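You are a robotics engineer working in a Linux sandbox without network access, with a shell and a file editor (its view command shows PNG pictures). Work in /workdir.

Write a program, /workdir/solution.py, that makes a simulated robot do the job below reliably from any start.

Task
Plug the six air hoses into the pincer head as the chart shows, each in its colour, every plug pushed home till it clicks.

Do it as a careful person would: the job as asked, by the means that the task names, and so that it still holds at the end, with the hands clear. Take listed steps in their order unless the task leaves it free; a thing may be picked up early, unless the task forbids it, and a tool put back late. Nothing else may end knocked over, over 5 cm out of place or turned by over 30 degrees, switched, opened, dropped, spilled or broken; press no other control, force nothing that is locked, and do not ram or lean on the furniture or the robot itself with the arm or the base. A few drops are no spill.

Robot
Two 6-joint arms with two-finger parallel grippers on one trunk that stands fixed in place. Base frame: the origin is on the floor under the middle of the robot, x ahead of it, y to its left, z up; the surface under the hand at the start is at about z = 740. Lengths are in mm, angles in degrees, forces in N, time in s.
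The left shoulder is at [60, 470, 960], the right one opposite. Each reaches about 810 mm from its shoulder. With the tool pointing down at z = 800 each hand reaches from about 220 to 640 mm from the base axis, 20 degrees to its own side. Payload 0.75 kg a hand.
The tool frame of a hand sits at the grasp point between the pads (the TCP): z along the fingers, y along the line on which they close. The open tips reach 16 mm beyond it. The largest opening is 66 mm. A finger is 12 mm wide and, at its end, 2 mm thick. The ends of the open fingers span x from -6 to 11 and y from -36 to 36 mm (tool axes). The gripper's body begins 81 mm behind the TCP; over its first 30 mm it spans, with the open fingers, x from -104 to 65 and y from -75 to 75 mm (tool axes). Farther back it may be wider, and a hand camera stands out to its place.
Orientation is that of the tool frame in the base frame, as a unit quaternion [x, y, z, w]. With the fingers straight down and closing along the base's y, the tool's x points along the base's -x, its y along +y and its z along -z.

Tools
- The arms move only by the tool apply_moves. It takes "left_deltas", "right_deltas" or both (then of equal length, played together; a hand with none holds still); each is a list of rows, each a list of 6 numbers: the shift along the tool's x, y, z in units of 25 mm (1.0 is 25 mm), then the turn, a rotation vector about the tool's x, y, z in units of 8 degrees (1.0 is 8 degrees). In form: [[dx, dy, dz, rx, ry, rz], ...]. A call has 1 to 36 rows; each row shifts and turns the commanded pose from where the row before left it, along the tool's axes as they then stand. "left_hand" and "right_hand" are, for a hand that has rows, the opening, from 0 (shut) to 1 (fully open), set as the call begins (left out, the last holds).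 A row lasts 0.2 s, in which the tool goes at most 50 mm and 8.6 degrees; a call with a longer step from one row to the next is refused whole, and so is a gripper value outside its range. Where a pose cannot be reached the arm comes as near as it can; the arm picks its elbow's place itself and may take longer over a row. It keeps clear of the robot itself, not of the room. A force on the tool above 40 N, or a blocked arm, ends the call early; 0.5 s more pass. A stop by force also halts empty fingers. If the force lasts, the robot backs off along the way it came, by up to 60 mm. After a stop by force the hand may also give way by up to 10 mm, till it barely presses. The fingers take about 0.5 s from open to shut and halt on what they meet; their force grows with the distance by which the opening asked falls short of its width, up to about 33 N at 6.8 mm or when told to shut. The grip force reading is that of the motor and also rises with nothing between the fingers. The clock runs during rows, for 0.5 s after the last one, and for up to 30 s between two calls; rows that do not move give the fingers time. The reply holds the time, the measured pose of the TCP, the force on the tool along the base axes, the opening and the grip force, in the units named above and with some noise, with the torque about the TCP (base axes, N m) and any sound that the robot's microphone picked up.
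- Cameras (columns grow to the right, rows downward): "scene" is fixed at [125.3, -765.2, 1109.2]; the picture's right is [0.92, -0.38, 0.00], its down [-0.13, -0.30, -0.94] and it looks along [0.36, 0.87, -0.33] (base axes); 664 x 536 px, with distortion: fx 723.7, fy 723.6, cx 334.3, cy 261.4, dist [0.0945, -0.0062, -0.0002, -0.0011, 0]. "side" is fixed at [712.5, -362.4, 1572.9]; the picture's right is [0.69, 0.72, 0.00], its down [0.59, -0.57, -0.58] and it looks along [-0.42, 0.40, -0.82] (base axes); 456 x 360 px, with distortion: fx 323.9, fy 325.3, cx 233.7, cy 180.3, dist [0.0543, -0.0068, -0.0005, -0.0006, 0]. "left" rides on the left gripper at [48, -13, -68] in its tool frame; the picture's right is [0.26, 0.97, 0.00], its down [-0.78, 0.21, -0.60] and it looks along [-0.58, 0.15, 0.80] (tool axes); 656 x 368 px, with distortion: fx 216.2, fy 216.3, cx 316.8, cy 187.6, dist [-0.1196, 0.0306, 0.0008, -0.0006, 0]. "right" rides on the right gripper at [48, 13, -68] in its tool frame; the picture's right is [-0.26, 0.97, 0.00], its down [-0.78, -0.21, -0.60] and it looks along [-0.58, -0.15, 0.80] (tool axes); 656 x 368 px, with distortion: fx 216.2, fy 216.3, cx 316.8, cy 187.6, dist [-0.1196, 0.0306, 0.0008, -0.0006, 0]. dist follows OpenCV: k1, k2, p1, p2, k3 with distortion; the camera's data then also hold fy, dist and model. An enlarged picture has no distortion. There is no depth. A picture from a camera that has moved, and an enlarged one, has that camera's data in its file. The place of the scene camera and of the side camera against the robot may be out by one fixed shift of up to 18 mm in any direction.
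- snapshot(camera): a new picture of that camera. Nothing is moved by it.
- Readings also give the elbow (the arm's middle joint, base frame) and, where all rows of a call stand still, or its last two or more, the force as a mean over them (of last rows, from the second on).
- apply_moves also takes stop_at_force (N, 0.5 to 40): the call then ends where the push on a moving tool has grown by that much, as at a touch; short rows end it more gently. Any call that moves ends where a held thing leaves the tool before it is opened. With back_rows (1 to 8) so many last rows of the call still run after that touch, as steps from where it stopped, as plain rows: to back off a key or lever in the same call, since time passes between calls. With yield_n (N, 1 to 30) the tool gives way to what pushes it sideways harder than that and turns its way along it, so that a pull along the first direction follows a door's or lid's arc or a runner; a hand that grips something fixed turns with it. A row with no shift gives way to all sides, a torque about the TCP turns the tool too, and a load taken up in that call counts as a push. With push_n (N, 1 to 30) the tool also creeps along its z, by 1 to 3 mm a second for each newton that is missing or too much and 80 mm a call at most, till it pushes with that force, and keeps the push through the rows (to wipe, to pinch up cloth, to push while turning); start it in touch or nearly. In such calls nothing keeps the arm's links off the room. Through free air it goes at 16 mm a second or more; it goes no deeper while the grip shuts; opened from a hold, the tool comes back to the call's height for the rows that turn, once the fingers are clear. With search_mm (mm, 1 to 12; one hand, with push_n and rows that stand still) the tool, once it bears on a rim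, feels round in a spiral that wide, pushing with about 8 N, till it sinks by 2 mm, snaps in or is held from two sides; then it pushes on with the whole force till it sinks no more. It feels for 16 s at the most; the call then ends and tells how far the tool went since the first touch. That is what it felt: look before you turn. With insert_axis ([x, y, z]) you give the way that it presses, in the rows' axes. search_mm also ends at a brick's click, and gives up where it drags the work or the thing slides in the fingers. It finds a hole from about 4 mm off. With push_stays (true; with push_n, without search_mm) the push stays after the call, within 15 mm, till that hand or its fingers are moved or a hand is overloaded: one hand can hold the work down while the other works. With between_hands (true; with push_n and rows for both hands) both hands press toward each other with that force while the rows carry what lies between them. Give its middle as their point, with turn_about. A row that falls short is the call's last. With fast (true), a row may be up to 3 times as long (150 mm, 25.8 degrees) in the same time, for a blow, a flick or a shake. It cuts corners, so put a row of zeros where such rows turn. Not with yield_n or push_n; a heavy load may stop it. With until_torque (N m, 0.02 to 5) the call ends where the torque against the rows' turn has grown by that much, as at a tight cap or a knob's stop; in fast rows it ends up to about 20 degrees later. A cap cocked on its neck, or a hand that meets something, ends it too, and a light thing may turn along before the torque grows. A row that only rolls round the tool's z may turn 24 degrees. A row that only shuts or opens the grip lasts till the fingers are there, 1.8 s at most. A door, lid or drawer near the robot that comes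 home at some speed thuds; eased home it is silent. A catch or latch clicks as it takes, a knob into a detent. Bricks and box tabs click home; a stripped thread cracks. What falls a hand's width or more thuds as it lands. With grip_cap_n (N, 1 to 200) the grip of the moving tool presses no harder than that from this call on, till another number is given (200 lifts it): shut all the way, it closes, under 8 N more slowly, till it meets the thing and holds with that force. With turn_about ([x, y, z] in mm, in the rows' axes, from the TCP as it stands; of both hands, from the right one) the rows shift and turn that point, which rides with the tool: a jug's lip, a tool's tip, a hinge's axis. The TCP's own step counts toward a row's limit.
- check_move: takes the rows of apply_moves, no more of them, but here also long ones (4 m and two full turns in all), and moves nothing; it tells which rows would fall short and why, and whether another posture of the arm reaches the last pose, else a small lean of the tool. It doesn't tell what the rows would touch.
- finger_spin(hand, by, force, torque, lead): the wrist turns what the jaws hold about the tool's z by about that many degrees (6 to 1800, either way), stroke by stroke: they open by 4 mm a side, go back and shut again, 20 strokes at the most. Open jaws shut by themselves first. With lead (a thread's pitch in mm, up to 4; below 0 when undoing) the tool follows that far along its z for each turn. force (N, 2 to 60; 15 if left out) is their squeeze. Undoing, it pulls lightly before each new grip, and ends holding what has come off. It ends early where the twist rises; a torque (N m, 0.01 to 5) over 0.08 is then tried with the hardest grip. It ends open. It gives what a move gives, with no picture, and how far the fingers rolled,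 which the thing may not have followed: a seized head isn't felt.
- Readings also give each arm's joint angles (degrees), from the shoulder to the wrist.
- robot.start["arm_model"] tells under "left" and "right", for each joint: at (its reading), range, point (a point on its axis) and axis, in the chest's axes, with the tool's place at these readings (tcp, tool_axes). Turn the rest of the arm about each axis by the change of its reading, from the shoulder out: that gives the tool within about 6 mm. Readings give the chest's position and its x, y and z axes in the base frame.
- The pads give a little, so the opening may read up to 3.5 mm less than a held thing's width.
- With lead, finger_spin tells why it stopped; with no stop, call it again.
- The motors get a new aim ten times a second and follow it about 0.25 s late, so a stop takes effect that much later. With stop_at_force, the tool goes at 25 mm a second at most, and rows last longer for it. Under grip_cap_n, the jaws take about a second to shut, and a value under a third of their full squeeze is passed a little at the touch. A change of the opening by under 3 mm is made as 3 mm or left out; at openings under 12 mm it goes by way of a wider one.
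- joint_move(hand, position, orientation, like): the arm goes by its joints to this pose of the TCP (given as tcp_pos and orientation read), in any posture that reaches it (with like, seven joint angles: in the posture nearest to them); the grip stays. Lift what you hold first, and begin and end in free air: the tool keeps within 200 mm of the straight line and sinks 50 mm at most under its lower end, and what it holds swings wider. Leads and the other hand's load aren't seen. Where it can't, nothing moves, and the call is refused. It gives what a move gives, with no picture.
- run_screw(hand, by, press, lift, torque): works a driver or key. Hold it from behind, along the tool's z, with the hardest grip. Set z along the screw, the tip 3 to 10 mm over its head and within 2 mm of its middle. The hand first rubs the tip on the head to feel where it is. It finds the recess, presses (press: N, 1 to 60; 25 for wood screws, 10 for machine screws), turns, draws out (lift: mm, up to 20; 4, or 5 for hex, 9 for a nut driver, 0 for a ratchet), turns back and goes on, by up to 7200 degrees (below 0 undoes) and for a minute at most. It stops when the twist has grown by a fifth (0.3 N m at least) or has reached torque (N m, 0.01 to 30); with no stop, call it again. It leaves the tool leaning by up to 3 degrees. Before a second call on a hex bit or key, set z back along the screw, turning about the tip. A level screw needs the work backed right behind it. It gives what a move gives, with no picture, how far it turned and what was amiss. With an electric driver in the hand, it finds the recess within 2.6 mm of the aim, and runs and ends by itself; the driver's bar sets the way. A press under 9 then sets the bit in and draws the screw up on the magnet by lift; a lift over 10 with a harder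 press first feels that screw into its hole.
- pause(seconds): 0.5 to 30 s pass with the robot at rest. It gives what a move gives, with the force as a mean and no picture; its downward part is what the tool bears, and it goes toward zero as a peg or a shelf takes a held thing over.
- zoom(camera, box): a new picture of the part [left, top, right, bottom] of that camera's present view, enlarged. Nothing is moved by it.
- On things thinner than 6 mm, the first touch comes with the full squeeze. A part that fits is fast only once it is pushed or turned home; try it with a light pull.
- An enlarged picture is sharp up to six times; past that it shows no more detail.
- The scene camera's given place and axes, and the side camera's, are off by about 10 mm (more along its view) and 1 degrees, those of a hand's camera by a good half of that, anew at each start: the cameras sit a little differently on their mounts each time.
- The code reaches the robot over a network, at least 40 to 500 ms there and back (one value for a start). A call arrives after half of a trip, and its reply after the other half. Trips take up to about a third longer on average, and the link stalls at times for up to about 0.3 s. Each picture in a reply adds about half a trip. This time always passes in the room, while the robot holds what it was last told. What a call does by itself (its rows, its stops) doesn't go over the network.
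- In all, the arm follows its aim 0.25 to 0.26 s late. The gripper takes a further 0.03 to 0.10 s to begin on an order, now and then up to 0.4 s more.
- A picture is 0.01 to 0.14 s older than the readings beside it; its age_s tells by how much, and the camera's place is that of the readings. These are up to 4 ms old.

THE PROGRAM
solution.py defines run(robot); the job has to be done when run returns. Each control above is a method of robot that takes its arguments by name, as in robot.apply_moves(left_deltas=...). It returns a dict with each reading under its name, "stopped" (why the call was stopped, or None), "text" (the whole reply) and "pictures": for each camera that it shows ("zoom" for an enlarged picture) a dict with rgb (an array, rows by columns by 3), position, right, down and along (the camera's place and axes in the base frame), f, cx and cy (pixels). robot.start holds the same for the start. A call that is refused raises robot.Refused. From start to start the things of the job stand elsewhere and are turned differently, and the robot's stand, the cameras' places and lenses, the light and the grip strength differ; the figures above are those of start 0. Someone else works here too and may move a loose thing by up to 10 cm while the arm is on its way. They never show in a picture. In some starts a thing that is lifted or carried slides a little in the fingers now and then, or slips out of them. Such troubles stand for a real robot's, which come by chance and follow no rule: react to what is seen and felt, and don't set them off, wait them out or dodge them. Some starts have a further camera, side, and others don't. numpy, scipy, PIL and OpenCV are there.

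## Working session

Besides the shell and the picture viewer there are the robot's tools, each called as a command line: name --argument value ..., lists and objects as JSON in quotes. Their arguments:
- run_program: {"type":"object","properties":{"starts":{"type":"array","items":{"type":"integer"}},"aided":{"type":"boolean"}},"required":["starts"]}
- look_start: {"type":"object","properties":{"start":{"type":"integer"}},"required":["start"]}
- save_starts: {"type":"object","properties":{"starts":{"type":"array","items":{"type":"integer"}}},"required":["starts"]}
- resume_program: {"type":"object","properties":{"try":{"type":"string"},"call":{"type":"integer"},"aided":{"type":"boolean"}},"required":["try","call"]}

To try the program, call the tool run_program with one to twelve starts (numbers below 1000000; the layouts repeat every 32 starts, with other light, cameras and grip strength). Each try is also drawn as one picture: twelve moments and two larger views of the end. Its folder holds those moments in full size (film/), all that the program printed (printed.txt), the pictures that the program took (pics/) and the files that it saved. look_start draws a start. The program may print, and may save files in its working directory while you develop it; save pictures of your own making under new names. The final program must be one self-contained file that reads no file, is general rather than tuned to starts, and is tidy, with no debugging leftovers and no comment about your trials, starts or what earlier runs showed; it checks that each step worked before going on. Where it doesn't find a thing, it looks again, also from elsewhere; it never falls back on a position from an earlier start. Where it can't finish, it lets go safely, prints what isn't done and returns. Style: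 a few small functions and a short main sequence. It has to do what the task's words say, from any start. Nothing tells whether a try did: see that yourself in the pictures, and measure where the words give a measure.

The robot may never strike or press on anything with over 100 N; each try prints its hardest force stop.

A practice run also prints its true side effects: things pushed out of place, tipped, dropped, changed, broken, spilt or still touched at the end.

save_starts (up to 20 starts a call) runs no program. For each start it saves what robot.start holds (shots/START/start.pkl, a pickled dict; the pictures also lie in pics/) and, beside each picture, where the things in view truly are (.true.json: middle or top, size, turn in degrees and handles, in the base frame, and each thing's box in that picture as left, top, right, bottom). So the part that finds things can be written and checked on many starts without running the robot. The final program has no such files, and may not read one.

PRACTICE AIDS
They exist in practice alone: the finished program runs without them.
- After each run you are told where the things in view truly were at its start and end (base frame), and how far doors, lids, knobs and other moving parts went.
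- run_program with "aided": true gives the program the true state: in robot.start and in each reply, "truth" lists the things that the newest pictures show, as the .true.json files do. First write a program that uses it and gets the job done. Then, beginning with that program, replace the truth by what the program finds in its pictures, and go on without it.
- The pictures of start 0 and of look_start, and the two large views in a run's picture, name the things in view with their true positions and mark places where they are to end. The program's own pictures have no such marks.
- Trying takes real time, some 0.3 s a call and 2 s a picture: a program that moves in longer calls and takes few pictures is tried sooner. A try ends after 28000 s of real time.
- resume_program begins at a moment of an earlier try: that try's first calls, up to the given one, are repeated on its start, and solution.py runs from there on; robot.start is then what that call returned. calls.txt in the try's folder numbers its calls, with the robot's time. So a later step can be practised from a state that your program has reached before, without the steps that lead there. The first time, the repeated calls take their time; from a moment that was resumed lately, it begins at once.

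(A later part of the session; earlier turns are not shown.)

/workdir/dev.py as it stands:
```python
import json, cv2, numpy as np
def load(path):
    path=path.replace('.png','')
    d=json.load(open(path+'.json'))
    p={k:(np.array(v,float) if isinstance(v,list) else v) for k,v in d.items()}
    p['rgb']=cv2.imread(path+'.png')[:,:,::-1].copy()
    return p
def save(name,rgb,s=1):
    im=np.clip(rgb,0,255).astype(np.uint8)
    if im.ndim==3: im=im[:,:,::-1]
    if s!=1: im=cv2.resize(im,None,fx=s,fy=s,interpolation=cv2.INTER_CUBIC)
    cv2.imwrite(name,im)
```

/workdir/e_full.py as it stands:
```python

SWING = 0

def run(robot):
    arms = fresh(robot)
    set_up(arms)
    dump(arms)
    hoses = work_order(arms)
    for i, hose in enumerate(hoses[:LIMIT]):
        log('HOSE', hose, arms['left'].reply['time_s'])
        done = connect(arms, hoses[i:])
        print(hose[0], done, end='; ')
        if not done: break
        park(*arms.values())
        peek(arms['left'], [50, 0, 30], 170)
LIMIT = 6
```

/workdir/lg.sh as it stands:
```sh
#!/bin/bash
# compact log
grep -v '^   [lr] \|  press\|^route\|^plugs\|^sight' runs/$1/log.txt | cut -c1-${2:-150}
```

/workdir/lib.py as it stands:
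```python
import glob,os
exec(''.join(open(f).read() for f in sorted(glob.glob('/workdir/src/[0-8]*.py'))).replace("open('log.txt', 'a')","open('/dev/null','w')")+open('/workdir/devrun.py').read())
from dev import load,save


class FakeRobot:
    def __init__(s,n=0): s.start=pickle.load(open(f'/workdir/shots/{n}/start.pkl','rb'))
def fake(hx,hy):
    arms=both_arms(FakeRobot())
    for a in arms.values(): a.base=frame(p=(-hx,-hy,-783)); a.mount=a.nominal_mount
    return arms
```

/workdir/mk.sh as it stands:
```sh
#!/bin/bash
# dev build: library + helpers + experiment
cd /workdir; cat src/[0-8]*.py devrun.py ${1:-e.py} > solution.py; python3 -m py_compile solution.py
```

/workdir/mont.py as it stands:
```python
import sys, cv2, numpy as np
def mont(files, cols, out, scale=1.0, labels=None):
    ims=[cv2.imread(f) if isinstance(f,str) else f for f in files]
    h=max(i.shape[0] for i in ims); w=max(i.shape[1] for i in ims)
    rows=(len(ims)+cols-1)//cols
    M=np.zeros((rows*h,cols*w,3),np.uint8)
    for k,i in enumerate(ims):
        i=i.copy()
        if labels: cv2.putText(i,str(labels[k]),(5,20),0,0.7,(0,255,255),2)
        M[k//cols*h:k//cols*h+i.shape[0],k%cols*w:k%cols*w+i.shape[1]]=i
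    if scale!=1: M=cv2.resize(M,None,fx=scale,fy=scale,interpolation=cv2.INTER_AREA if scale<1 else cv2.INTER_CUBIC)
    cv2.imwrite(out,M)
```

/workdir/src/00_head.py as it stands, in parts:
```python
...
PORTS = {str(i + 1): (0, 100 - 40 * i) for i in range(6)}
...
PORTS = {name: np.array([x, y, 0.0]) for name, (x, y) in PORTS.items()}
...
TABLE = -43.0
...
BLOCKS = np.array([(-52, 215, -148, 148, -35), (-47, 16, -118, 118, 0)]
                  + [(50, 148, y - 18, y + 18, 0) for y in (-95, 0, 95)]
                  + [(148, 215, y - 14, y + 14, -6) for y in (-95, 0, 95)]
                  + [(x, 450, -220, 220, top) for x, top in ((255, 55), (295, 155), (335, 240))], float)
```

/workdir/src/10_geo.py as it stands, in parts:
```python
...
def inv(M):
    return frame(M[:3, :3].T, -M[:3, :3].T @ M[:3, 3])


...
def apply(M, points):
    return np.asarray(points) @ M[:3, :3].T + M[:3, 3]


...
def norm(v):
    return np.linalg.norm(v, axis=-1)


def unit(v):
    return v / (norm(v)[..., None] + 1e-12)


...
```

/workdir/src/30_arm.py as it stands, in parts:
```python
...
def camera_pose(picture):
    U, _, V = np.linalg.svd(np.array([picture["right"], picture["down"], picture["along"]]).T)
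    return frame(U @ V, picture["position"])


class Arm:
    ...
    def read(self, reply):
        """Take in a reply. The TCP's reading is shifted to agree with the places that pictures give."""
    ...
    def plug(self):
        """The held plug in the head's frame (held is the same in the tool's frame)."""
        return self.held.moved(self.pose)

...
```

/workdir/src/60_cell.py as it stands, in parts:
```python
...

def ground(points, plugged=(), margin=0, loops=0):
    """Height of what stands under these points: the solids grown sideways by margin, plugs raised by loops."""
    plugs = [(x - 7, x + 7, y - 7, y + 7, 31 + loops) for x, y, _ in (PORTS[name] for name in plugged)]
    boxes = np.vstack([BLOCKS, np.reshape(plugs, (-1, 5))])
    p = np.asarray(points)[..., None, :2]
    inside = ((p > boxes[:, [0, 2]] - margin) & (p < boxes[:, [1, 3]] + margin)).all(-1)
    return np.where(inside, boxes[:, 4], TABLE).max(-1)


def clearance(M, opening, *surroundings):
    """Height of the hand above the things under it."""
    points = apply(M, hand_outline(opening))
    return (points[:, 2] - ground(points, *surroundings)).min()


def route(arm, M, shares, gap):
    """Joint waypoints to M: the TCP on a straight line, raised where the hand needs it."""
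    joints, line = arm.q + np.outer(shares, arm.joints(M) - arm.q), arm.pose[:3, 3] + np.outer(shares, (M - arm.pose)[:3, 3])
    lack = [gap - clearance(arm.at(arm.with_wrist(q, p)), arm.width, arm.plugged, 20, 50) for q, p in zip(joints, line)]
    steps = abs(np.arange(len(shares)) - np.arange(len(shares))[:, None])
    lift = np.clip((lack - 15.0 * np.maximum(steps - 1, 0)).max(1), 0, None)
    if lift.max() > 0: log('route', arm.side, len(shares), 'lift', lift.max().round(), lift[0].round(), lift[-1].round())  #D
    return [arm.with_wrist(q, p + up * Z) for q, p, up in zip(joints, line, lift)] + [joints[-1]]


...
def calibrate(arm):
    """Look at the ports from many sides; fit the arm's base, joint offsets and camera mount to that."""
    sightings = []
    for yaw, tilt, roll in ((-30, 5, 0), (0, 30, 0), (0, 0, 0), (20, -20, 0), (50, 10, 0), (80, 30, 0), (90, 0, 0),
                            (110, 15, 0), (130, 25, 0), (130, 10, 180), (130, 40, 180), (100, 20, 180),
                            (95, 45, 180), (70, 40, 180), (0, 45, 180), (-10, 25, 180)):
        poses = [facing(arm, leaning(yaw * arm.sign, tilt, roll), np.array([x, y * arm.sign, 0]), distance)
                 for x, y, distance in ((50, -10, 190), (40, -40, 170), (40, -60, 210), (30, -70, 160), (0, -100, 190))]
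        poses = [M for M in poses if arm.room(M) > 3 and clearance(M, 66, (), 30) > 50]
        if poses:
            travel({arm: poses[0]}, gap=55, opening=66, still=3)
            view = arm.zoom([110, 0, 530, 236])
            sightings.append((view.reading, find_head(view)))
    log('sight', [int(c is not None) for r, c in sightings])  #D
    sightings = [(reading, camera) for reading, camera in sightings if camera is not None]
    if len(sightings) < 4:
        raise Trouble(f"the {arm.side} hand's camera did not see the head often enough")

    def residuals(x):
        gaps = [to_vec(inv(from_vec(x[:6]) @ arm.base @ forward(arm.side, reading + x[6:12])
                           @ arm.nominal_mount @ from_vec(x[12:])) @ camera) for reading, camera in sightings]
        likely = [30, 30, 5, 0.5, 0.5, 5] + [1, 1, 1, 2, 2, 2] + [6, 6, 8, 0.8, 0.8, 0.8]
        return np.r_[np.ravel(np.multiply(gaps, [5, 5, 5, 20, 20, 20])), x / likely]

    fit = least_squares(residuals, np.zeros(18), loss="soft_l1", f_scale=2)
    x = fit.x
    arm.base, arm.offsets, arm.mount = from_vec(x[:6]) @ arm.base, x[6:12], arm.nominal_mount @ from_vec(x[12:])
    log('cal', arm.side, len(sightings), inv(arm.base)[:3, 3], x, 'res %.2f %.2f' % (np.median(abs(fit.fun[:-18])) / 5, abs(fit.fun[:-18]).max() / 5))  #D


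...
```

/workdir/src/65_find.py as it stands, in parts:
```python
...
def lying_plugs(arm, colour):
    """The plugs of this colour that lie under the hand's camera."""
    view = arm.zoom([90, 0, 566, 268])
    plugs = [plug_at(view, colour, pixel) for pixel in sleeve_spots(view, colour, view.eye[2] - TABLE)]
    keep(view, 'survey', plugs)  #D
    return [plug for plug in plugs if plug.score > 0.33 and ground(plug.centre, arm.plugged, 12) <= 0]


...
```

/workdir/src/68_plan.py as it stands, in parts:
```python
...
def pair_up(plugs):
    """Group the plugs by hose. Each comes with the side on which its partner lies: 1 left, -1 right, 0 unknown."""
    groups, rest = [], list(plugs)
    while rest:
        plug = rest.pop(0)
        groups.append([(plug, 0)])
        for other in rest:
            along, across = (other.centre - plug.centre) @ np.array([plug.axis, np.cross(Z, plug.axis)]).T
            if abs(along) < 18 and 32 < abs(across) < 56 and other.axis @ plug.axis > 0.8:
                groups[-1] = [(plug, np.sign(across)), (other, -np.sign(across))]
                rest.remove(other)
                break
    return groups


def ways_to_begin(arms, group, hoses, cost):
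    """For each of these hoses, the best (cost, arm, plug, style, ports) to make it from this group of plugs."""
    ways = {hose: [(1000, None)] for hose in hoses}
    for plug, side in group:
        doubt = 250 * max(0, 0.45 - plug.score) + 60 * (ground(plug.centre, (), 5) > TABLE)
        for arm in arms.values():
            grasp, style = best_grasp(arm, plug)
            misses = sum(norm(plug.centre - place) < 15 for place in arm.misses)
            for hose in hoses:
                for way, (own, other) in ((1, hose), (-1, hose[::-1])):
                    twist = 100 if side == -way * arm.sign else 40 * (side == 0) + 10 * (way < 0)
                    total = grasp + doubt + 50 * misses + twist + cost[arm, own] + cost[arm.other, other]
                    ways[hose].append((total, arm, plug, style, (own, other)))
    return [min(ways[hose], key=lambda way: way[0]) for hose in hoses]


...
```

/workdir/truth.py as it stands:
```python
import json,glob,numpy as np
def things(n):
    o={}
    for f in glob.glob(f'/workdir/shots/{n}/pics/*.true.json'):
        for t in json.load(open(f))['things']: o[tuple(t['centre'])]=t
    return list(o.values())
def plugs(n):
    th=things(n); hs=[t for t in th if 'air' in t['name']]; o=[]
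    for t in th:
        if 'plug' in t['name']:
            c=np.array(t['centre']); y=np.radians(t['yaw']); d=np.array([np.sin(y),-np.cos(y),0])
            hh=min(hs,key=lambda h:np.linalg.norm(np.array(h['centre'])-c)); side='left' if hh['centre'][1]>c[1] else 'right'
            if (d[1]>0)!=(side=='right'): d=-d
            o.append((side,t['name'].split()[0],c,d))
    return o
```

View /workdir/v/a.png

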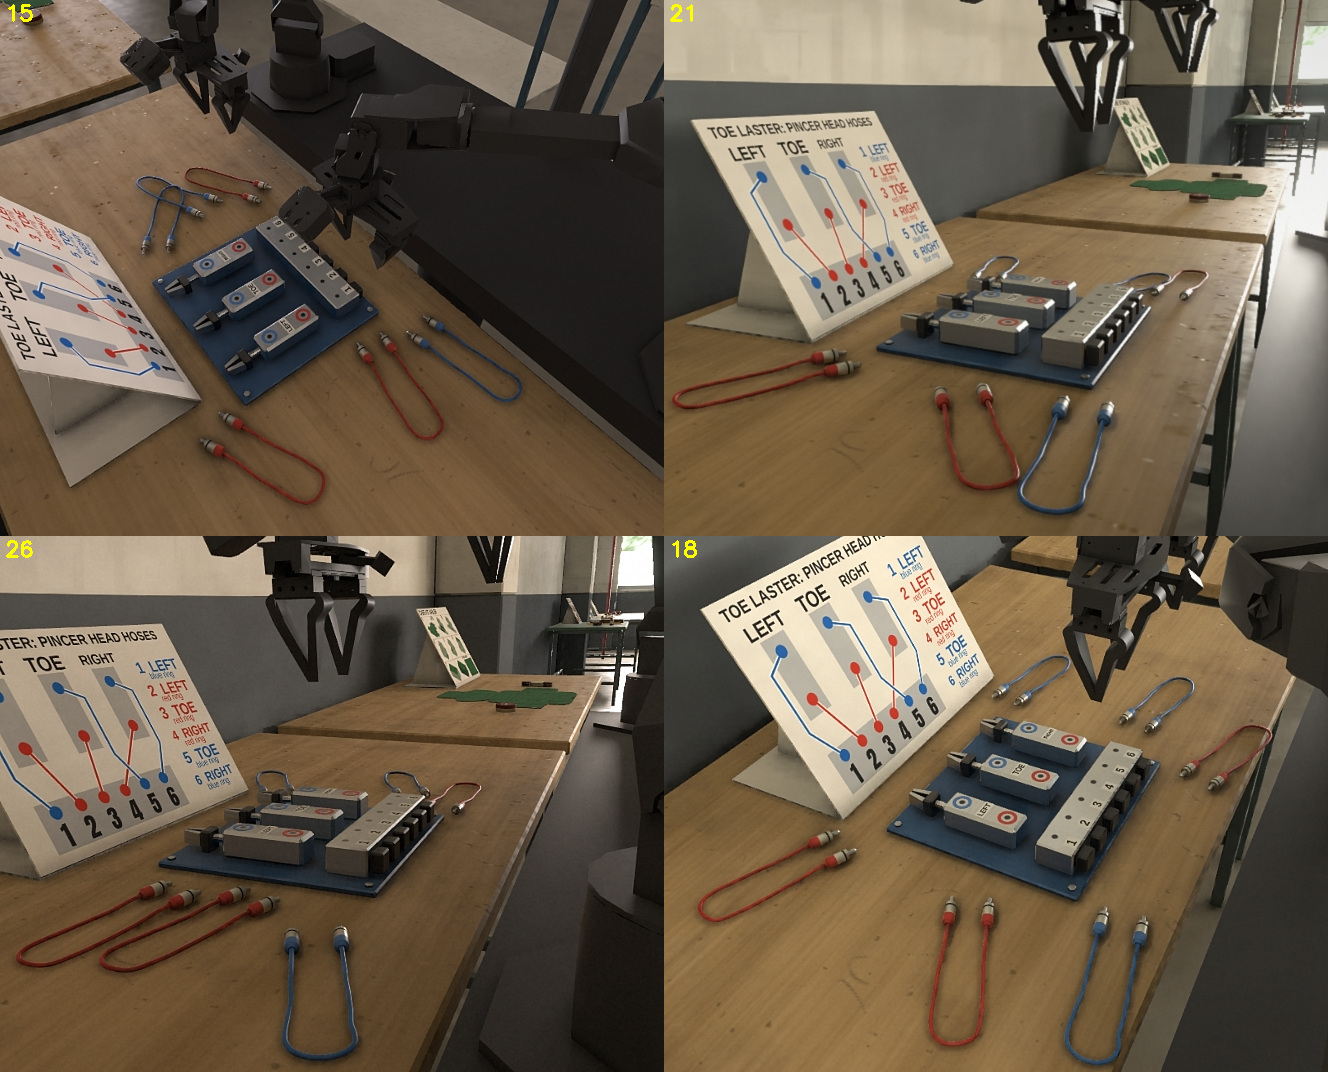

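```bash
cd /workdir; cat > t2.py <<'E'
from lib import *
from mont import mont
import sys
H=pickle.load(open('heads.pkl','rb'))
ims=[];L=[]
for n in map(int,sys.argv[1:]):
    _,hx,hy=np.ravel(H[n])[:3]
    best=None
    for cam in ('scene','side'):
        try: p=load(f'shots/{n}/pics/000_{cam}')
        except Exception: continue
        d=np.array([hx+200,hy,740])-p['position']; q=-d[2]/norm(d)*p['f']/norm(d)*(1 if d[0]>-150 else .5)
        if best is None or q>best[0]: best=(q,p)
    p=best[1]; s=1.7
    xs=hx+480-np.arange(0,600,s); ys=hy+440-np.arange(0,880,s)
    P=np.stack(np.broadcast_arrays(xs[:,None],ys[None,:],740.),-1)
    c=apply(inv(camera_pose(p)),P.reshape(-1,3))
    u=cv2.projectPoints(c,np.zeros(3),np.zeros(3),np.array([[p['f'],0,p['cx']],[0,p.get('fy',p['f']),p['cy']],[0,0,1.]]),np.array(p['dist']))[0].reshape(P.shape[:2]+(2,)).astype(np.float32)
    im=cv2.remap(p['rgb'][:,:,::-1].copy(),u,None,cv2.INTER_LINEAR)
    px=lambda x,y:(int((440-y)/s),int((480-x)/s))
    cv2.rectangle(im,px(215,148),px(-52,-148),(0,255,0),1); cv2.rectangle(im,px(450,220),px(255,-220),(0,255,255),1)
    ims.append(im);L.append(str(n))
mont(ims,3,'v/a.png',1,L)
E
python3 t2.py 15 21 26 18 0 3 9 28 1 7 8 17
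```

```text
(no output)
```

View /workdir/v/a.png

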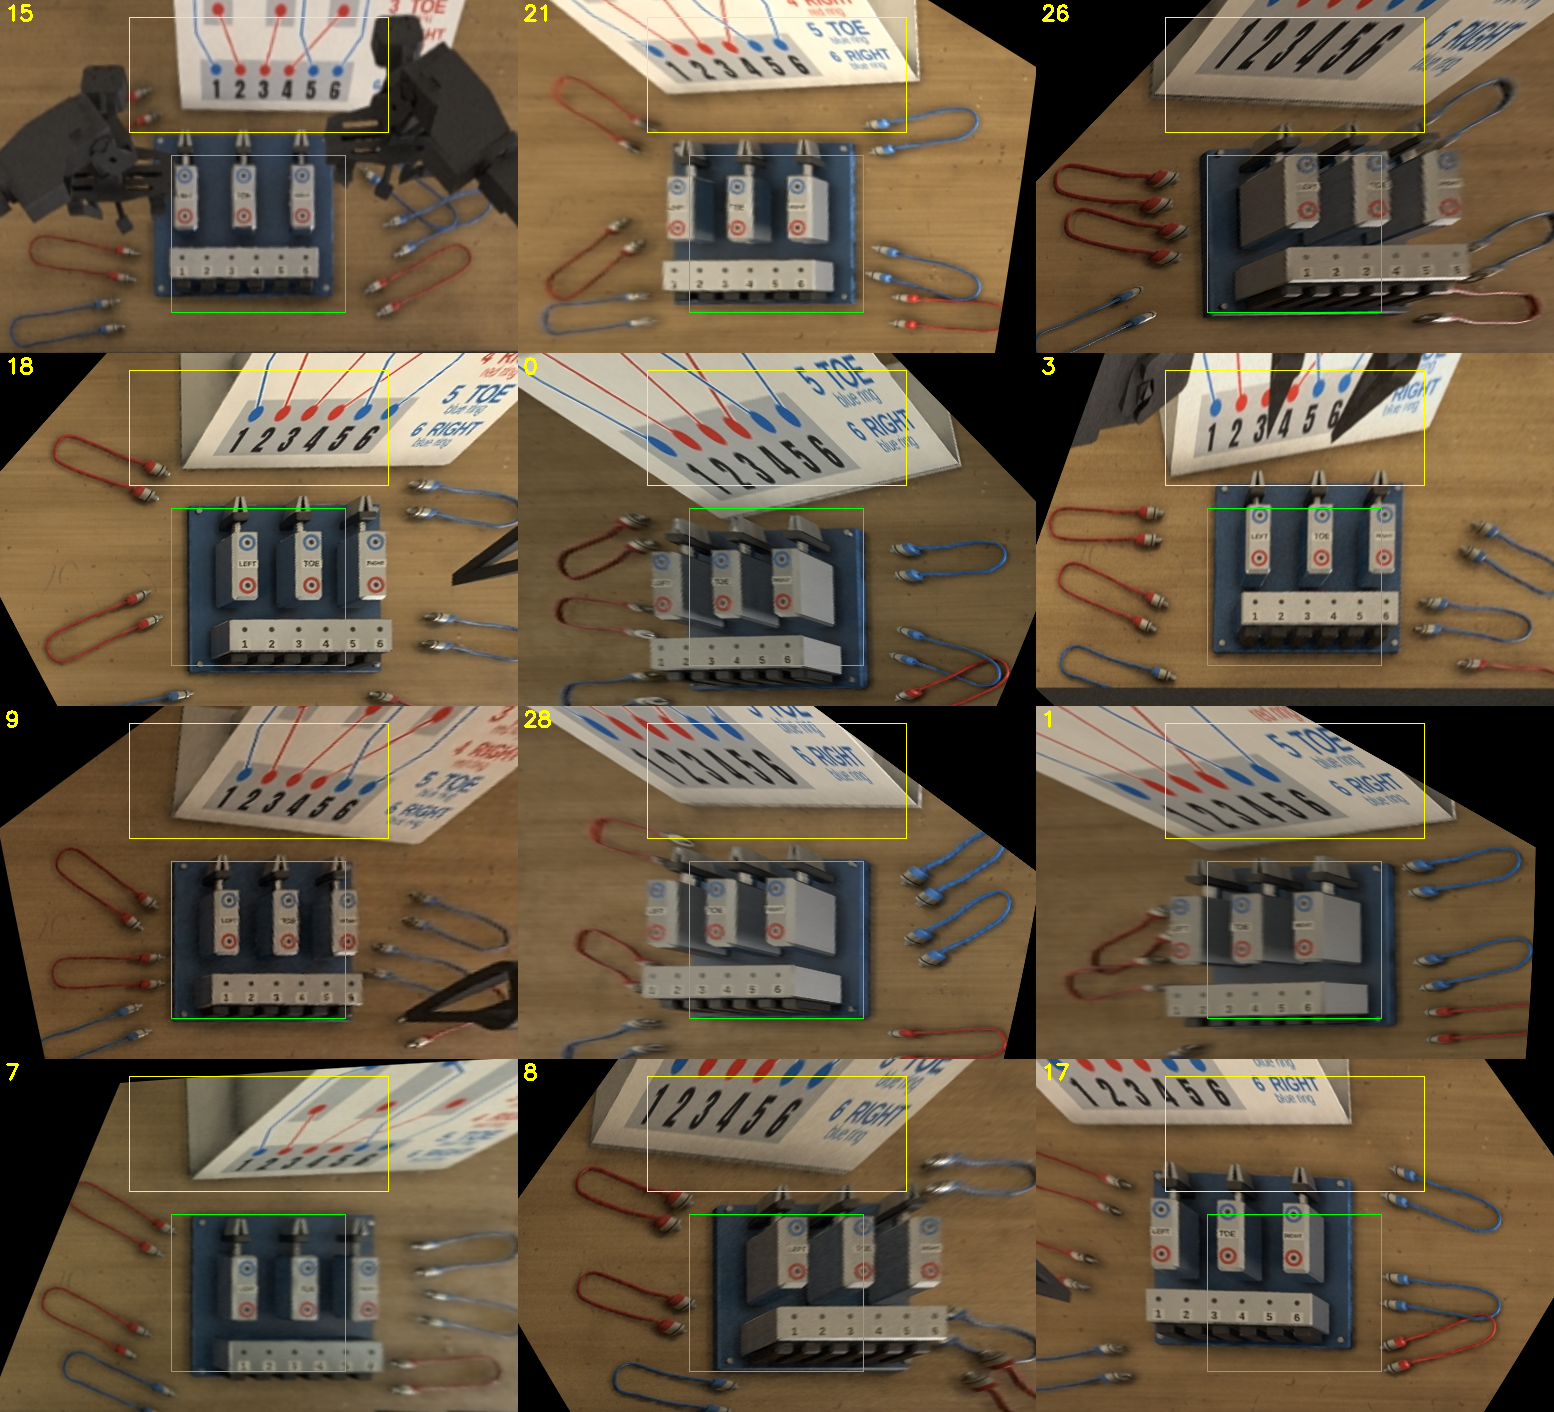

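```bash
cd /workdir; python3 - <<'E'
def sub(f,a,b):
    s=open(f).read(); assert a in s,(f,a); open(f,'w').write(s.replace(a,b,1))
sub('src/00_head.py','''                  + [(148, 215, y - 14, y + 14, -6) for y in (-95, 0, 95)]
                  + [(x, 450, -220, 220, top) for x, top in ((255, 55), (295, 155), (335, 240))], float)''',
'''                  + [(148, 215, y - 14, y + 14, -6) for y in (-95, 0, 95)], float)
CHART_ROOM = np.array([(x, 450, -260, 260, top) for x, top in ((255, 55), (295, 155), (335, 240))], float)''')
sub('src/60_cell.py','''def ground(points, plugged=(), margin=0, loops=0):
    """Height of what stands under these points: the solids grown sideways by margin, plugs raised by loops."""
    plugs = [(x - 7, x + 7, y - 7, y + 7, 31 + loops) for x, y, _ in (PORTS[name] for name in plugged)]
    boxes = np.vstack([BLOCKS, np.reshape(plugs, (-1, 5))])''','''def ground(points, plugged=(), margin=0, wary=False):
    """Height of the solids under these points, grown sideways by margin; if wary, with the hoses and the chart."""
    plugs = [(x - 7, x + 7, y - 7, y + 7, 31 + 50 * wary) for x, y, _ in (PORTS[name] for name in plugged)]
    boxes = np.vstack([BLOCKS, *plugs, *CHART_ROOM[:3 * wary]])''')
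sub('src/60_cell.py','arm.plugged, 20, 50)','arm.plugged, 20, True)')
sub('src/60_cell.py','clearance(M, 66, (), 30) > 50','clearance(M, 66, (), 30, True) > 50')
sub('src/65_find.py','if plug.score > 0.33 and ground(plug.centre, arm.plugged, 12) <= 0]','if plug.score > 0.33 and plug.centre[0] < 315 and ground(plug.centre, arm.plugged, 12) <= 0]')
sub('src/68_plan.py','60 * (ground(plug.centre, (), 5) > TABLE)','60 * (ground(plug.centre, (), 5) > TABLE) + max(0, plug.centre[0] - 220) / 2')
E
python3 plan_test.py | cut -c1-140 | grep -E '^(2|9|15|18|21|26|28) |NONE|!'
```

```text
2 342 -129 10 3lF 3/7 | 5rNR 9/68 | 2rF 5/31 | 1rF 13/31 | 6lF?R 3/102 | 4lF 14/103 1s
9 438 -50 10 3lF0,16 4/6 | 5lF 18/32 | 2rF 5/32 | 1rF 18/42 | 6rNR 4/62 | 4lF 15/63 1s
15 321 -117 10 3lF 3/8 | 5rF 29/7 | 2lN 5/46 | 1rF 11/48 | 6lFR 3/103 | 4rN 15/103 1s
18 400 0 10 3lN0,8 5/7 | 5rF 18/4 | 2rF 4/38 | 1rF42,-8 11/54 | 4lF 5/53 | 6lF 11/56 1s
21 371 -111 10 3lF 3/8 | 5lFR 9/60 | 2lN0,16 5/24 | 1rF 14/25 | 6rNR 3/94 | 4rN 14/95 1s
26 408 -24 10 3lF 4/7 | 5lF 15/20 | 2rF 4/33 | 1rF 13/47 | 6rN42,-16R 4/55 | 4lF 14/56 1s
28 438 100 10 3lN0,16 4/14 | 5lN 15/5 | 2rFR 3/54 | 1rF42,-8R 11/55 | 4lF 7/50 | 6rN42,-16 30/29 1s
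```

```bash
cd /workdir; cat > t.py <<'E'
from lib import *
import truth
R=[]
for n in range(32):
    P=truth.plugs(n)
    for i,(s,c,p,d) in enumerate(P):
        for s2,c2,p2,d2 in P[i+1:]:
            g=p2-p
            if c==c2 and norm(g)<75:
                m=unit(d+d2); R.append((n,norm(g),g@d,g@m,g@np.cross(Z,m),np.degrees(np.arccos(min(1,d@d2)))))
R=np.array(R); print(len(R))
odd=(abs(R[:,1]-45)>3)|(abs(R[:,2])>12)|(R[:,5]>15)
print(R[odd].round()); print(np.percentile(R[~odd][:,1:],[0,50,100],axis=0))
E
python3 t.py
```

```text
167
[[  0.  43.   3.  -9. -42.  33.]
 [  1.  47.  -8.  -1.  47.  18.]
 [  1.  57.  51.  52.  24.   5.]
 [  2.  60.   9.  12.  59.   6.]
 [  3.  50. -15. -14. -48.   3.]
 [  4.  44.   1.  44.  -0. 179.]
 [  5.  44. -11.  -4.  44.  19.]
 [  6.  67.  35.  28.  62.  15.]
 [  9.  69. -34. -51.  46.  37.]
 [ 10.  48.  -5.   6.  48.  24.]
 [ 13.  47. -16.  -1.  47.  37.]
 [ 13.  67. -29. -50.  44.  47.]
 [ 13.  45. -43. -27.  36. 143.]
 [ 13.  42.  -1. -16. -39.  40.]
 [ 14.  37. -17. -11. -36.  20.]
 [ 15.  50. -10.  -5. -50.  13.]
 [ 17.  36.  -7.  -7. -36.   1.]
 [ 19.  36.   1.   2.  36.   3.]
 [ 20.  44.   1. -44.  -1. 179.]
 [ 22.  72. -11. -22.  68.  18.]
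 [ 26.  50. -39. -37.  34.   6.]
 [ 27.  58.  12.  20.  54.  17.]
 [ 31.  48. -11.  19.  44.  73.]]
[[ 42.1  -8.5  -5.3 -45.    0. ]
 [ 44.    0.7   0.5  43.4   1. ]
 [ 45.3   9.1   7.9  45.2  14. ]]
```

```bash
cd /workdir; python3 t2.py 4 13 20 31 2 14; python3 - <<'E'
import truth,numpy as np
for n in (4,13,20,31,2):
    print(n,[(s[0],c[0],np.round(p[:3]).astype(int).tolist(),int(np.degrees(np.arctan2(d[1],d[0])))) for s,c,p,d in truth.plugs(n)])
E
```

```text
4 [('l', 'b', [267, 204, 747], -119), ('l', 'b', [305, 184, 747], -117), ('l', 'r', [386, 275, 747], -57), ('r', 'r', [423, 298, 747], 122), ('l', 'r', [500, 292, 747], -91), ('l', 'r', [544, 291, 747], -92), ('r', 'r', [254, -95, 747], 108), ('r', 'r', [295, -80, 747], 109), ('r', 'b', [431, -148, 747], 78), ('r', 'b', [475, -150, 747], 89)]
13 [('l', 'b', [261, 227, 747], -72), ('l', 'b', [303, 241, 747], -71), ('l', 'r', [392, 237, 747], -142), ('l', 'r', [432, 212, 747], -105), ('l', 'r', [498, 224, 747], -152), ('l', 'r', [529, 257, 747], -8), ('r', 'r', [304, -254, 747], 114), ('r', 'r', [343, -238, 747], 154), ('r', 'b', [404, -224, 747], 77), ('r', 'b', [446, -234, 747], 74)]
20 [('l', 'b', [207, 168, 747], -88), ('l', 'b', [251, 169, 747], -88), ('r', 'r', [318, 278, 747], 69), ('l', 'r', [359, 263, 747], -112), ('l', 'r', [471, 266, 747], -101), ('l', 'r', [514, 257, 747], -102), ('r', 'r', [260, -189, 747], 107), ('r', 'r', [302, -175, 747], 108), ('r', 'b', [381, -150, 747], 73), ('r', 'b', [424, -159, 747], 79)]
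31 [('l', 'b', [310, 386, 747], -120), ('l', 'b', [356, 372, 747], -46), ('l', 'r', [423, 345, 747], -54), ('l', 'r', [459, 370, 747], -58), ('l', 'r', [508, 301, 747], -55), ('l', 'r', [544, 325, 747], -58), ('r', 'r', [252, -117, 747], 91), ('r', 'r', [296, -115, 747], 92), ('r', 'b', [408, -97, 747], 88), ('r', 'b', [451, -90, 747], 99)]
2 [('l', 'b', [230, 178, 747], -130), ('l', 'b', [270, 133, 747], -124), ('l', 'r', [366, 150, 747], -64), ('l', 'r', [405, 170, 747], -65), ('l', 'r', [474, 130, 747], -92), ('l', 'r', [518, 129, 747], -93), ('r', 'r', [248, -292, 747], 89), ('r', 'r', [292, -291, 747], 90), ('r', 'b', [333, -311, 747], 81), ('r', 'b', [377, -310, 747], 92)]
```

View /workdir/v/a.png

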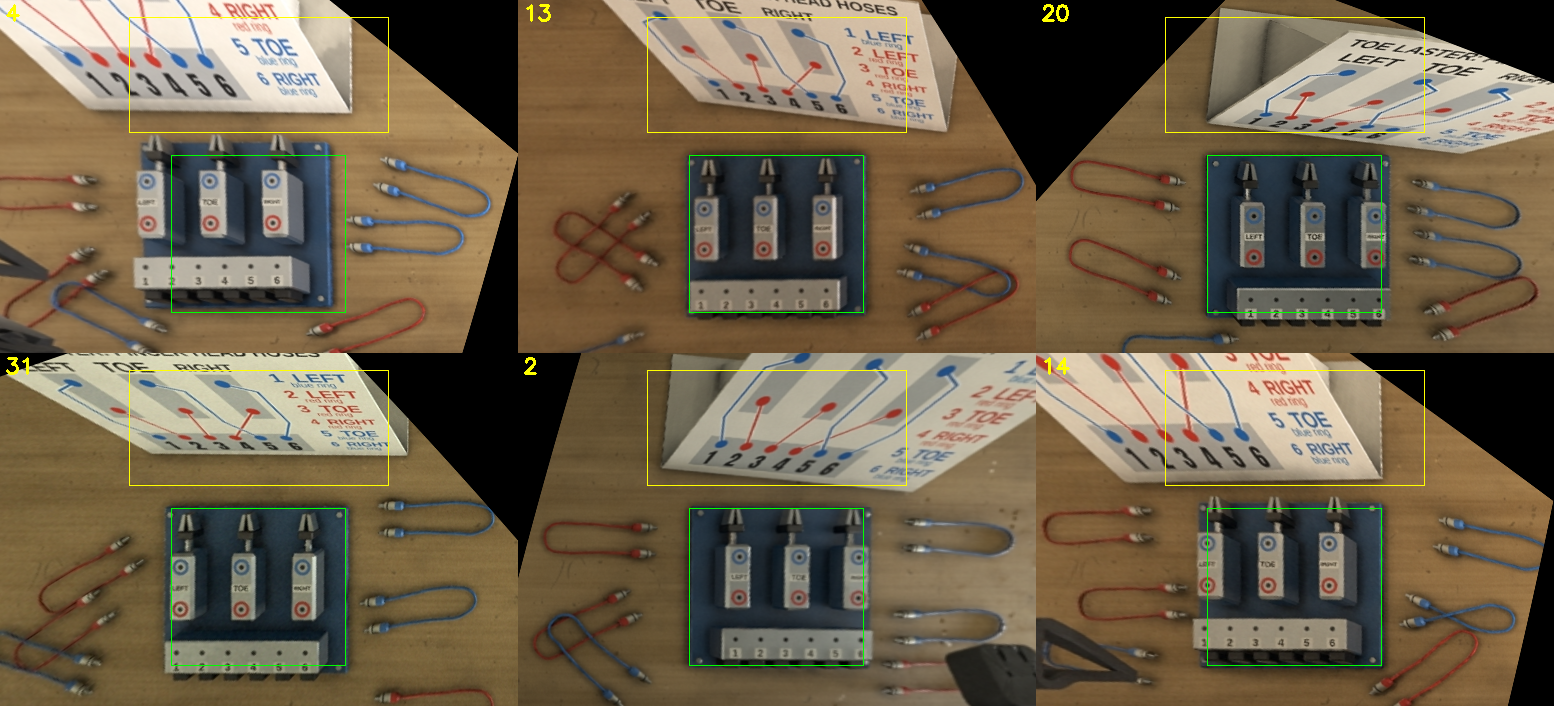

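```bash
cd /workdir; sed -i 's/abs(along) < 18 and 32 < abs(across) < 56/abs(along) < 20 and 30 < abs(across) < 62/' src/68_plan.py; sed -i 's/^SWING = 0/SWING = 2/' e_full.py; ./mk.sh e_full.py
```

```text
(no output)
```

run_program --starts '[28,21]' --aided true

```text
start 28: the program ran to its end; ended at 375 s after 144 calls; force stops 0; side effects: wh plug2a is still touched; wh plug2b is still touched; wh red hose2 is still touched; picture: runs/034_start28/film.png
truly, at the start (base frame, mm): blue air hose middle [330.0, 428.0, 743.0]; blue hose plug middle [332.0, 327.0, 747.0], turned 15.0 degrees; blue hose plug middle [375.0, 338.0, 747.0], turned 15.0 degrees; red air hose middle [499.0, 415.0, 743.0]; red hose plug middle [434.0, 338.0, 747.0], turned -27.0 degrees; red hose plug middle [473.0, 318.0, 747.0], turned 152.0 degrees; red air hose middle [702.0, 385.0, 743.0]; red hose plug middle [652.0, 297.0, 747.0], turned -16.0 degrees; red hose plug middle [694.0, 284.0, 747.0], turned 163.0 degrees; red air hose middle [339.0, -220.0, 743.0]; red hose plug middle [312.0, -122.0, 747.0], turned -179.0 degrees; red hose plug middle [356.0, -120.0, 747.0], turned -178.0 degrees; blue air hose middle [554.0, -239.0, 743.0]; blue hose plug middle [481.0, -169.0, 747.0], turned -157.0 degrees; blue hose plug middle [518.0, -145.0, 747.0], turned 34.0 degrees; blue air hose middle [659.0, -231.0, 743.0]
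truly, at the end (base frame, mm): blue air hose middle [330.0, 429.0, 743.0]; blue hose plug middle [332.0, 327.0, 747.0], turned 14.0 degrees; blue hose plug middle [374.0, 338.0, 747.0], turned 13.0 degrees; red air hose middle [500.0, 415.0, 743.0]; red hose plug middle [434.0, 339.0, 747.0], turned -29.0 degrees; red hose plug middle [473.0, 318.0, 747.0], turned 152.0 degrees; red air hose middle [335.0, -5.0, 1179.0]; red hose plug middle [395.0, 8.0, 1314.0], turned 100.0 degrees; red hose plug middle [346.0, 3.0, 1006.0], turned 104.0 degrees; red air hose middle [339.0, -220.0, 743.0]; red hose plug middle [312.0, -122.0, 747.0], turned -179.0 degrees; red hose plug middle [356.0, -120.0, 747.0], turned -178.0 degrees; blue air hose middle [554.0, -239.0, 743.0]; blue hose plug middle [481.0, -169.0, 747.0], turned -157.0 degrees; blue hose plug middle [518.0, -145.0, 747.0], turned 34.0 degrees; blue air hose middle [659.0, -231.0, 743.0]
hose 3: the fingers missed the plug
hose 3: the fingers missed the plug
hose 3: the fingers missed the plug
hose 3: the fingers missed the plug
3 False;

start 21: the program ran to its end; ended at 398 s after 144 calls; force stops 0; side effects: wh plug3a is still touched; wh plug3b is still touched; wh red hose3 is still touched; picture: runs/034_start21/film.png
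truly, at the start (base frame, mm): blue air hose middle [315.0, 206.0, 743.0]; blue hose plug middle [306.0, 105.0, 747.0], turned 8.0 degrees; blue hose plug middle [349.0, 110.0, 747.0], turned 8.0 degrees; red air hose middle [393.0, 208.0, 743.0]; red hose plug middle [431.0, 115.0, 747.0], turned 36.0 degrees; red hose plug middle [467.0, 140.0, 747.0], turned -146.0 degrees; red air hose middle [671.0, 192.0, 743.0]; red hose plug middle [599.0, 121.0, 747.0], turned -32.0 degrees; red hose plug middle [636.0, 97.0, 747.0], turned 147.0 degrees; red air hose middle [314.0, -433.0, 743.0]; red hose plug middle [301.0, -333.0, 747.0], turned 174.0 degrees; red hose plug middle [345.0, -337.0, 747.0], turned 174.0 degrees; blue air hose middle [376.0, -393.0, 743.0]; blue hose plug middle [381.0, -292.0, 747.0], turned 159.0 degrees; blue hose plug middle [424.0, -304.0, 747.0], turned -15.0 degrees; blue air hose middle [632.0, -390.0, 743.0]
truly, at the end (base frame, mm): blue air hose middle [315.0, 206.0, 743.0]; blue hose plug middle [306.0, 105.0, 747.0], turned 8.0 degrees; blue hose plug middle [349.0, 110.0, 747.0], turned 8.0 degrees; red air hose middle [393.0, 208.0, 743.0]; red hose plug middle [431.0, 115.0, 747.0], turned 36.0 degrees; red hose plug middle [467.0, 140.0, 747.0], turned -146.0 degrees; red air hose middle [671.0, 192.0, 743.0]; red hose plug middle [599.0, 121.0, 747.0], turned -32.0 degrees; red hose plug middle [636.0, 97.0, 747.0], turned 147.0 degrees; red air hose middle [339.0, 10.0, 1183.0]; red hose plug middle [398.0, 25.0, 1317.0], turned 118.0 degrees; red hose plug middle [348.0, 3.0, 1006.0], turned 81.0 degrees; blue air hose middle [376.0, -393.0, 743.0]; blue hose plug middle [381.0, -292.0, 747.0], turned 164.0 degrees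; blue hose plug middle [424.0, -304.0, 747.0], turned -16.0 degrees; blue air hose middle [632.0, -390.0, 743.0]
hose 3: the fingers missed the plug
hose 3: the fingers missed the plug
hose 3: the fingers missed the plug
hose 3: the fingers missed the plug
3 False;
```

```bash
cd /workdir; ./lg.sh 034_start28 200; ./lg.sh 034_start21 200; grep -A22 -m1 '^hanging' runs/034_start28/log.txt | cut -c1-150
```

```text
cal left 16 [440.8 100.1 782.9] [-19.2   9.9   0.1  -0.1   0.1   3.7  -0.1  -0.1   0.   -0.2  -0.2  -3.3  -7.3   2.8  15.6   0.1  -0.4   0.3] res 0.09 0.69
cal right 8 [428.8 106.2 776.8] [-7.3  3.7  6.1  0.2 -0.4  3.3  0.2  0.9 -0.7  1.5  0.8  2.7  4.2  0.5 -6.1 -0.  -0.3  0.2] res 0.11 0.56
HOSE ('3', 'TOE red') 177.7
 [[ 81.9 189.9  25.9  42.4]
 [119.7 227.7  63.7  80.1]
 [139.4 211.2  67.2  62.5]]
near left red[214.8 196.6 -36.2]h-107p1s0.56 (0, 16)
near red[214.2 197.  -35.6]h-107p-0s0.58
shut [ 6.1 -0.  12.7] [10.  0.  0.]
hanging [ -74.7 -102.7  205. ] [red[ -96.4 -118.4  225.5]h-35p-87s0.61, red[ -13.6 -162.3  197.8]h171p-60s0.19, red[ -36.  -155.9  154.9]h-158p-63s0.18, red[ -48.6 -125.3  172.5]h-85p-75s0.22]
TROUBLE the fingers missed the plug 257.7
hanging [ -74.7 -102.7  205. ] [red[ -98.1 -116.   222.8]h-42p-87s0.59, red[ -35.1 -154.6  154.3]h-158p-62s0.19, red[ -83.2 -141.6  194. ]h-93p-59s0.21, red[ -35.1 -154.6  154.3]h-158p-62s0.19]
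TROUBLE the fingers missed the plug 295.8
hanging [ -74.7 -102.7  205. ] [red[ -95.4 -115.6  222.7]h-39p-87s0.60, red[ -15.  -162.7  200.9]h162p-69s0.18, red[-109.2 -135.8  216.4]h97p-80s0.16, red[ -27.1 -154.8  151.6]h-82p-68s0.18, red[ -37.
TROUBLE the fingers missed the plug 335.1
hanging [ -74.7 -102.7  205. ] [red[ -97.3 -113.4  224.3]h-27p-86s0.48, red[ -16.3 -162.7  199.9]h167p-48s0.20, red[-110.1 -131.1  217.2]h58p-84s0.18, red[ -54.8 -127.4  178.5]h-33p-75s0.23, red[ -33.
TROUBLE the fingers missed the plug 375.0
cal left 10 [ 370.9 -111.   776.8] [ 24.1  11.2   6.1  -0.3  -0.1  -3.5  -0.2   0.    0.5   5.2  -0.4   2.6   4.9   0.1 -10.2   0.5   0.7  -0.1] res 0.08 0.34
cal right 15 [382.4 -97.4 780.9] [12.9 -3.1  2.1  0.2  0.1 -5.  -0.3 -0.1  0.3  1.6  1.4  1.2 -1.4  1.4 16.6 -0.2  0.   0.3] res 0.09 0.40
HOSE ('3', 'TOE red') 188.1
 [[ 91.   24.3  19.6]
 [ 85.5  29.5  48.8]
 [255.3 119.3 114.5]]
near right red[ -86.9 -232.   -36.2]h84p0s0.51 (42, 0)
near red[ -86.7 -232.6  -36.2]h85p0s0.58
shut [ 7.1  2.4 16.2] [7.4 0.2 6.7]
hanging [-22.3 105.7 205. ] [red[-43.6 125.2 222.3]h43p-86s0.55, red[-43.6 125.2 222.3]h43p-86s0.55, red[-22.8  94.3 178. ]h2p-79s0.20, red[-44.6 131.  252. ]h157p-76s0.16, red[ -9.3 166.  162.4]h-168
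TROUBLE the fingers missed the plug 271.5
hanging [-22.3 105.7 205. ] [red[-43.7 126.3 217.8]h37p-86s0.47, red[-37.7 107.  191.2]h-10p-77s0.17, red[ -4.  114.4 155.6]h64p-59s0.20, red[-46.9 156.5 235.8]h-119p-78s0.22, red[-10.6 168.1 163.8]h-
TROUBLE the fingers missed the plug 313.5
hanging [-22.3 105.7 205. ] [red[-44.8 123.8 220.1]h39p-85s0.43, red[-44.8 123.8 220.1]h39p-85s0.43, red[-37.5 106.7 189.6]h62p-82s0.17, red[ -7.7 164.9 160.4]h-144p-78s0.15, red[ -7.7 164.9 160.4]h-1
TROUBLE the fingers missed the plug 355.8
hanging [-22.3 105.7 205. ] [red[-45.1 120.4 224.1]h47p-86s0.57, red[-45.1 120.4 224.1]h47p-86s0.57, red[-44.  111.4 197.2]h-20p-72s0.17, red[-10.3 167.2 163.8]h-115p-84s0.15]
TROUBLE the fingers missed the plug 397.2
hanging [ -74.7 -102.7  205. ] [red[ -96.4 -118.4  225.5]h-35p-87s0.61, red[ -13.6 -162.3  197.8]h171p-60s0.19, red[ -36.  -155.9  154.9]h-158p-63s0.1
   r 250.9 p [-105.1 -159.9  271.6] e [ 5.6  0.8 -7.3] F [5.2 4.7 0.7] q [ 51   1 103  28  35 -42] w 32.0 
   r 252.4 p [-107.9 -149.8  266.3] e [-2.4 -5.1  3.2] F [-3.2 -4.6 -0.9] q [ 52   3 102  27  34 -42] w 32.0 
   r 254.4 p [-100.6 -131.3  251.2] e [0.9 0.9 0.4] F [-2.9 -5.7 -0.9] q [ 53   7 100  28  32 -41] w 32.0 
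   r 255.9 p [ -98.2 -121.8  241.6] e [0.2 0.7 0.3] F [-4.4 -4.1 -0.5] q [ 54   9  99  28  30 -42] w 32.0 
   r 257.7 p [ -98.1 -121.5  241.7] e [0.1 0.3 0.2] F [-3.5 -4.6 -0.5] q [ 54   9  99  28  30 -42] w 0.0 
TROUBLE the fingers missed the plug 257.7
   l 265.9 p [-52.  -84.5 530. ] e [-0.6 -3.5 -1.2] F [ 4.  -3.9  2.8] q [  41    9   65   64   44 -150] w 12.6 
   r 270.6 p [-136.8 -166.7  275.4] e [ 2.5  3.  -2.9] F [3.3 5.8 0.9] q [ 67  -4 108 -29  33  39] w 66.0 
   r 282.1 p [ -85.6 -196.4  285.5] e [-4.4 -0.9  7.2] F [-1.2  0.   1.1] q [ 40   1 101  45  50 -67] w 66.0 
hanging [ -74.7 -102.7  205. ] [red[ -98.1 -116.   222.8]h-42p-87s0.59, red[ -35.1 -154.6  154.3]h-158p-62s0.19, red[ -83.2 -141.6  194. ]h-93p-59s0.2
   r 289.2 p [-108.5 -158.4  270.1] e [ 3.7 -0.5 -6.3] F [3.6 3.3 1.1] q [ 52   1 102  26  36 -41] w 32.0 
   r 290.9 p [-109.3 -145.6  262.6] e [-2.2 -3.5  2. ] F [-2.  -3.4  0.9] q [ 53   3 102  27  33 -40] w 32.0 
   r 292.5 p [-103.9 -130.   245.9] e [-0.8 -0.4 -2.3] F [-3.3 -5.3 -1.6] q [ 54   7 100  27  31 -41] w 32.0 
   r 294.0 p [-100.1 -119.8  239. ] e [-0.1  0.1  0.5] F [-3.6 -4.5  0. ] q [ 54   9  98  28  31 -41] w 32.0 
   r 295.8 p [ -99.  -118.9  239.7] e [1.1 0.9 0.7] F [-3.  -4.4 -0.8] q [ 54   9  98  28  31 -42] w 0.0 
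TROUBLE the fingers missed the plug 295.8
   l 304.0 p [-49.5 -83.1 528.3] e [ 1.9 -2.1 -2.8] F [ 4.6 -4.5  3. ] q [  41    8   66   65   43 -150] w 12.6 
   r 308.6 p [-136.3 -167.7  275.4] e [ 3.   2.  -2.9] F [3.4 5.7 1.1] q [ 66  -4 108 -29  33  39] w 66.0 
   r 320.2 p [ -86.3 -194.9  285.2] e [-5.1  0.6  6.9] F [-1.7 -0.6  0.7] q [ 40   1 101  45  49 -67] w 66.0 
hanging [ -74.7 -102.7  205. ] [red[ -95.4 -115.6  222.7]h-39p-87s0.60, red[ -15.  -162.7  200.9]h162p-69s0.18, red[-109.2 -135.8  216.4]h97p-80s0.16,
   r 328.5 p [-105.7 -158.6  273. ] e [ 4.1 -0.9 -3.2] F [2.9 2.1 1.6] q [ 51   1 102  28  36 -43] w 32.0 
   r 330.2 p [-106.1 -145.1  257. ] e [-1.6 -3.4 -3.5] F [-4.2 -6.2 -2.4] q [ 53   4 102  27  33 -41] w 32.0 
```

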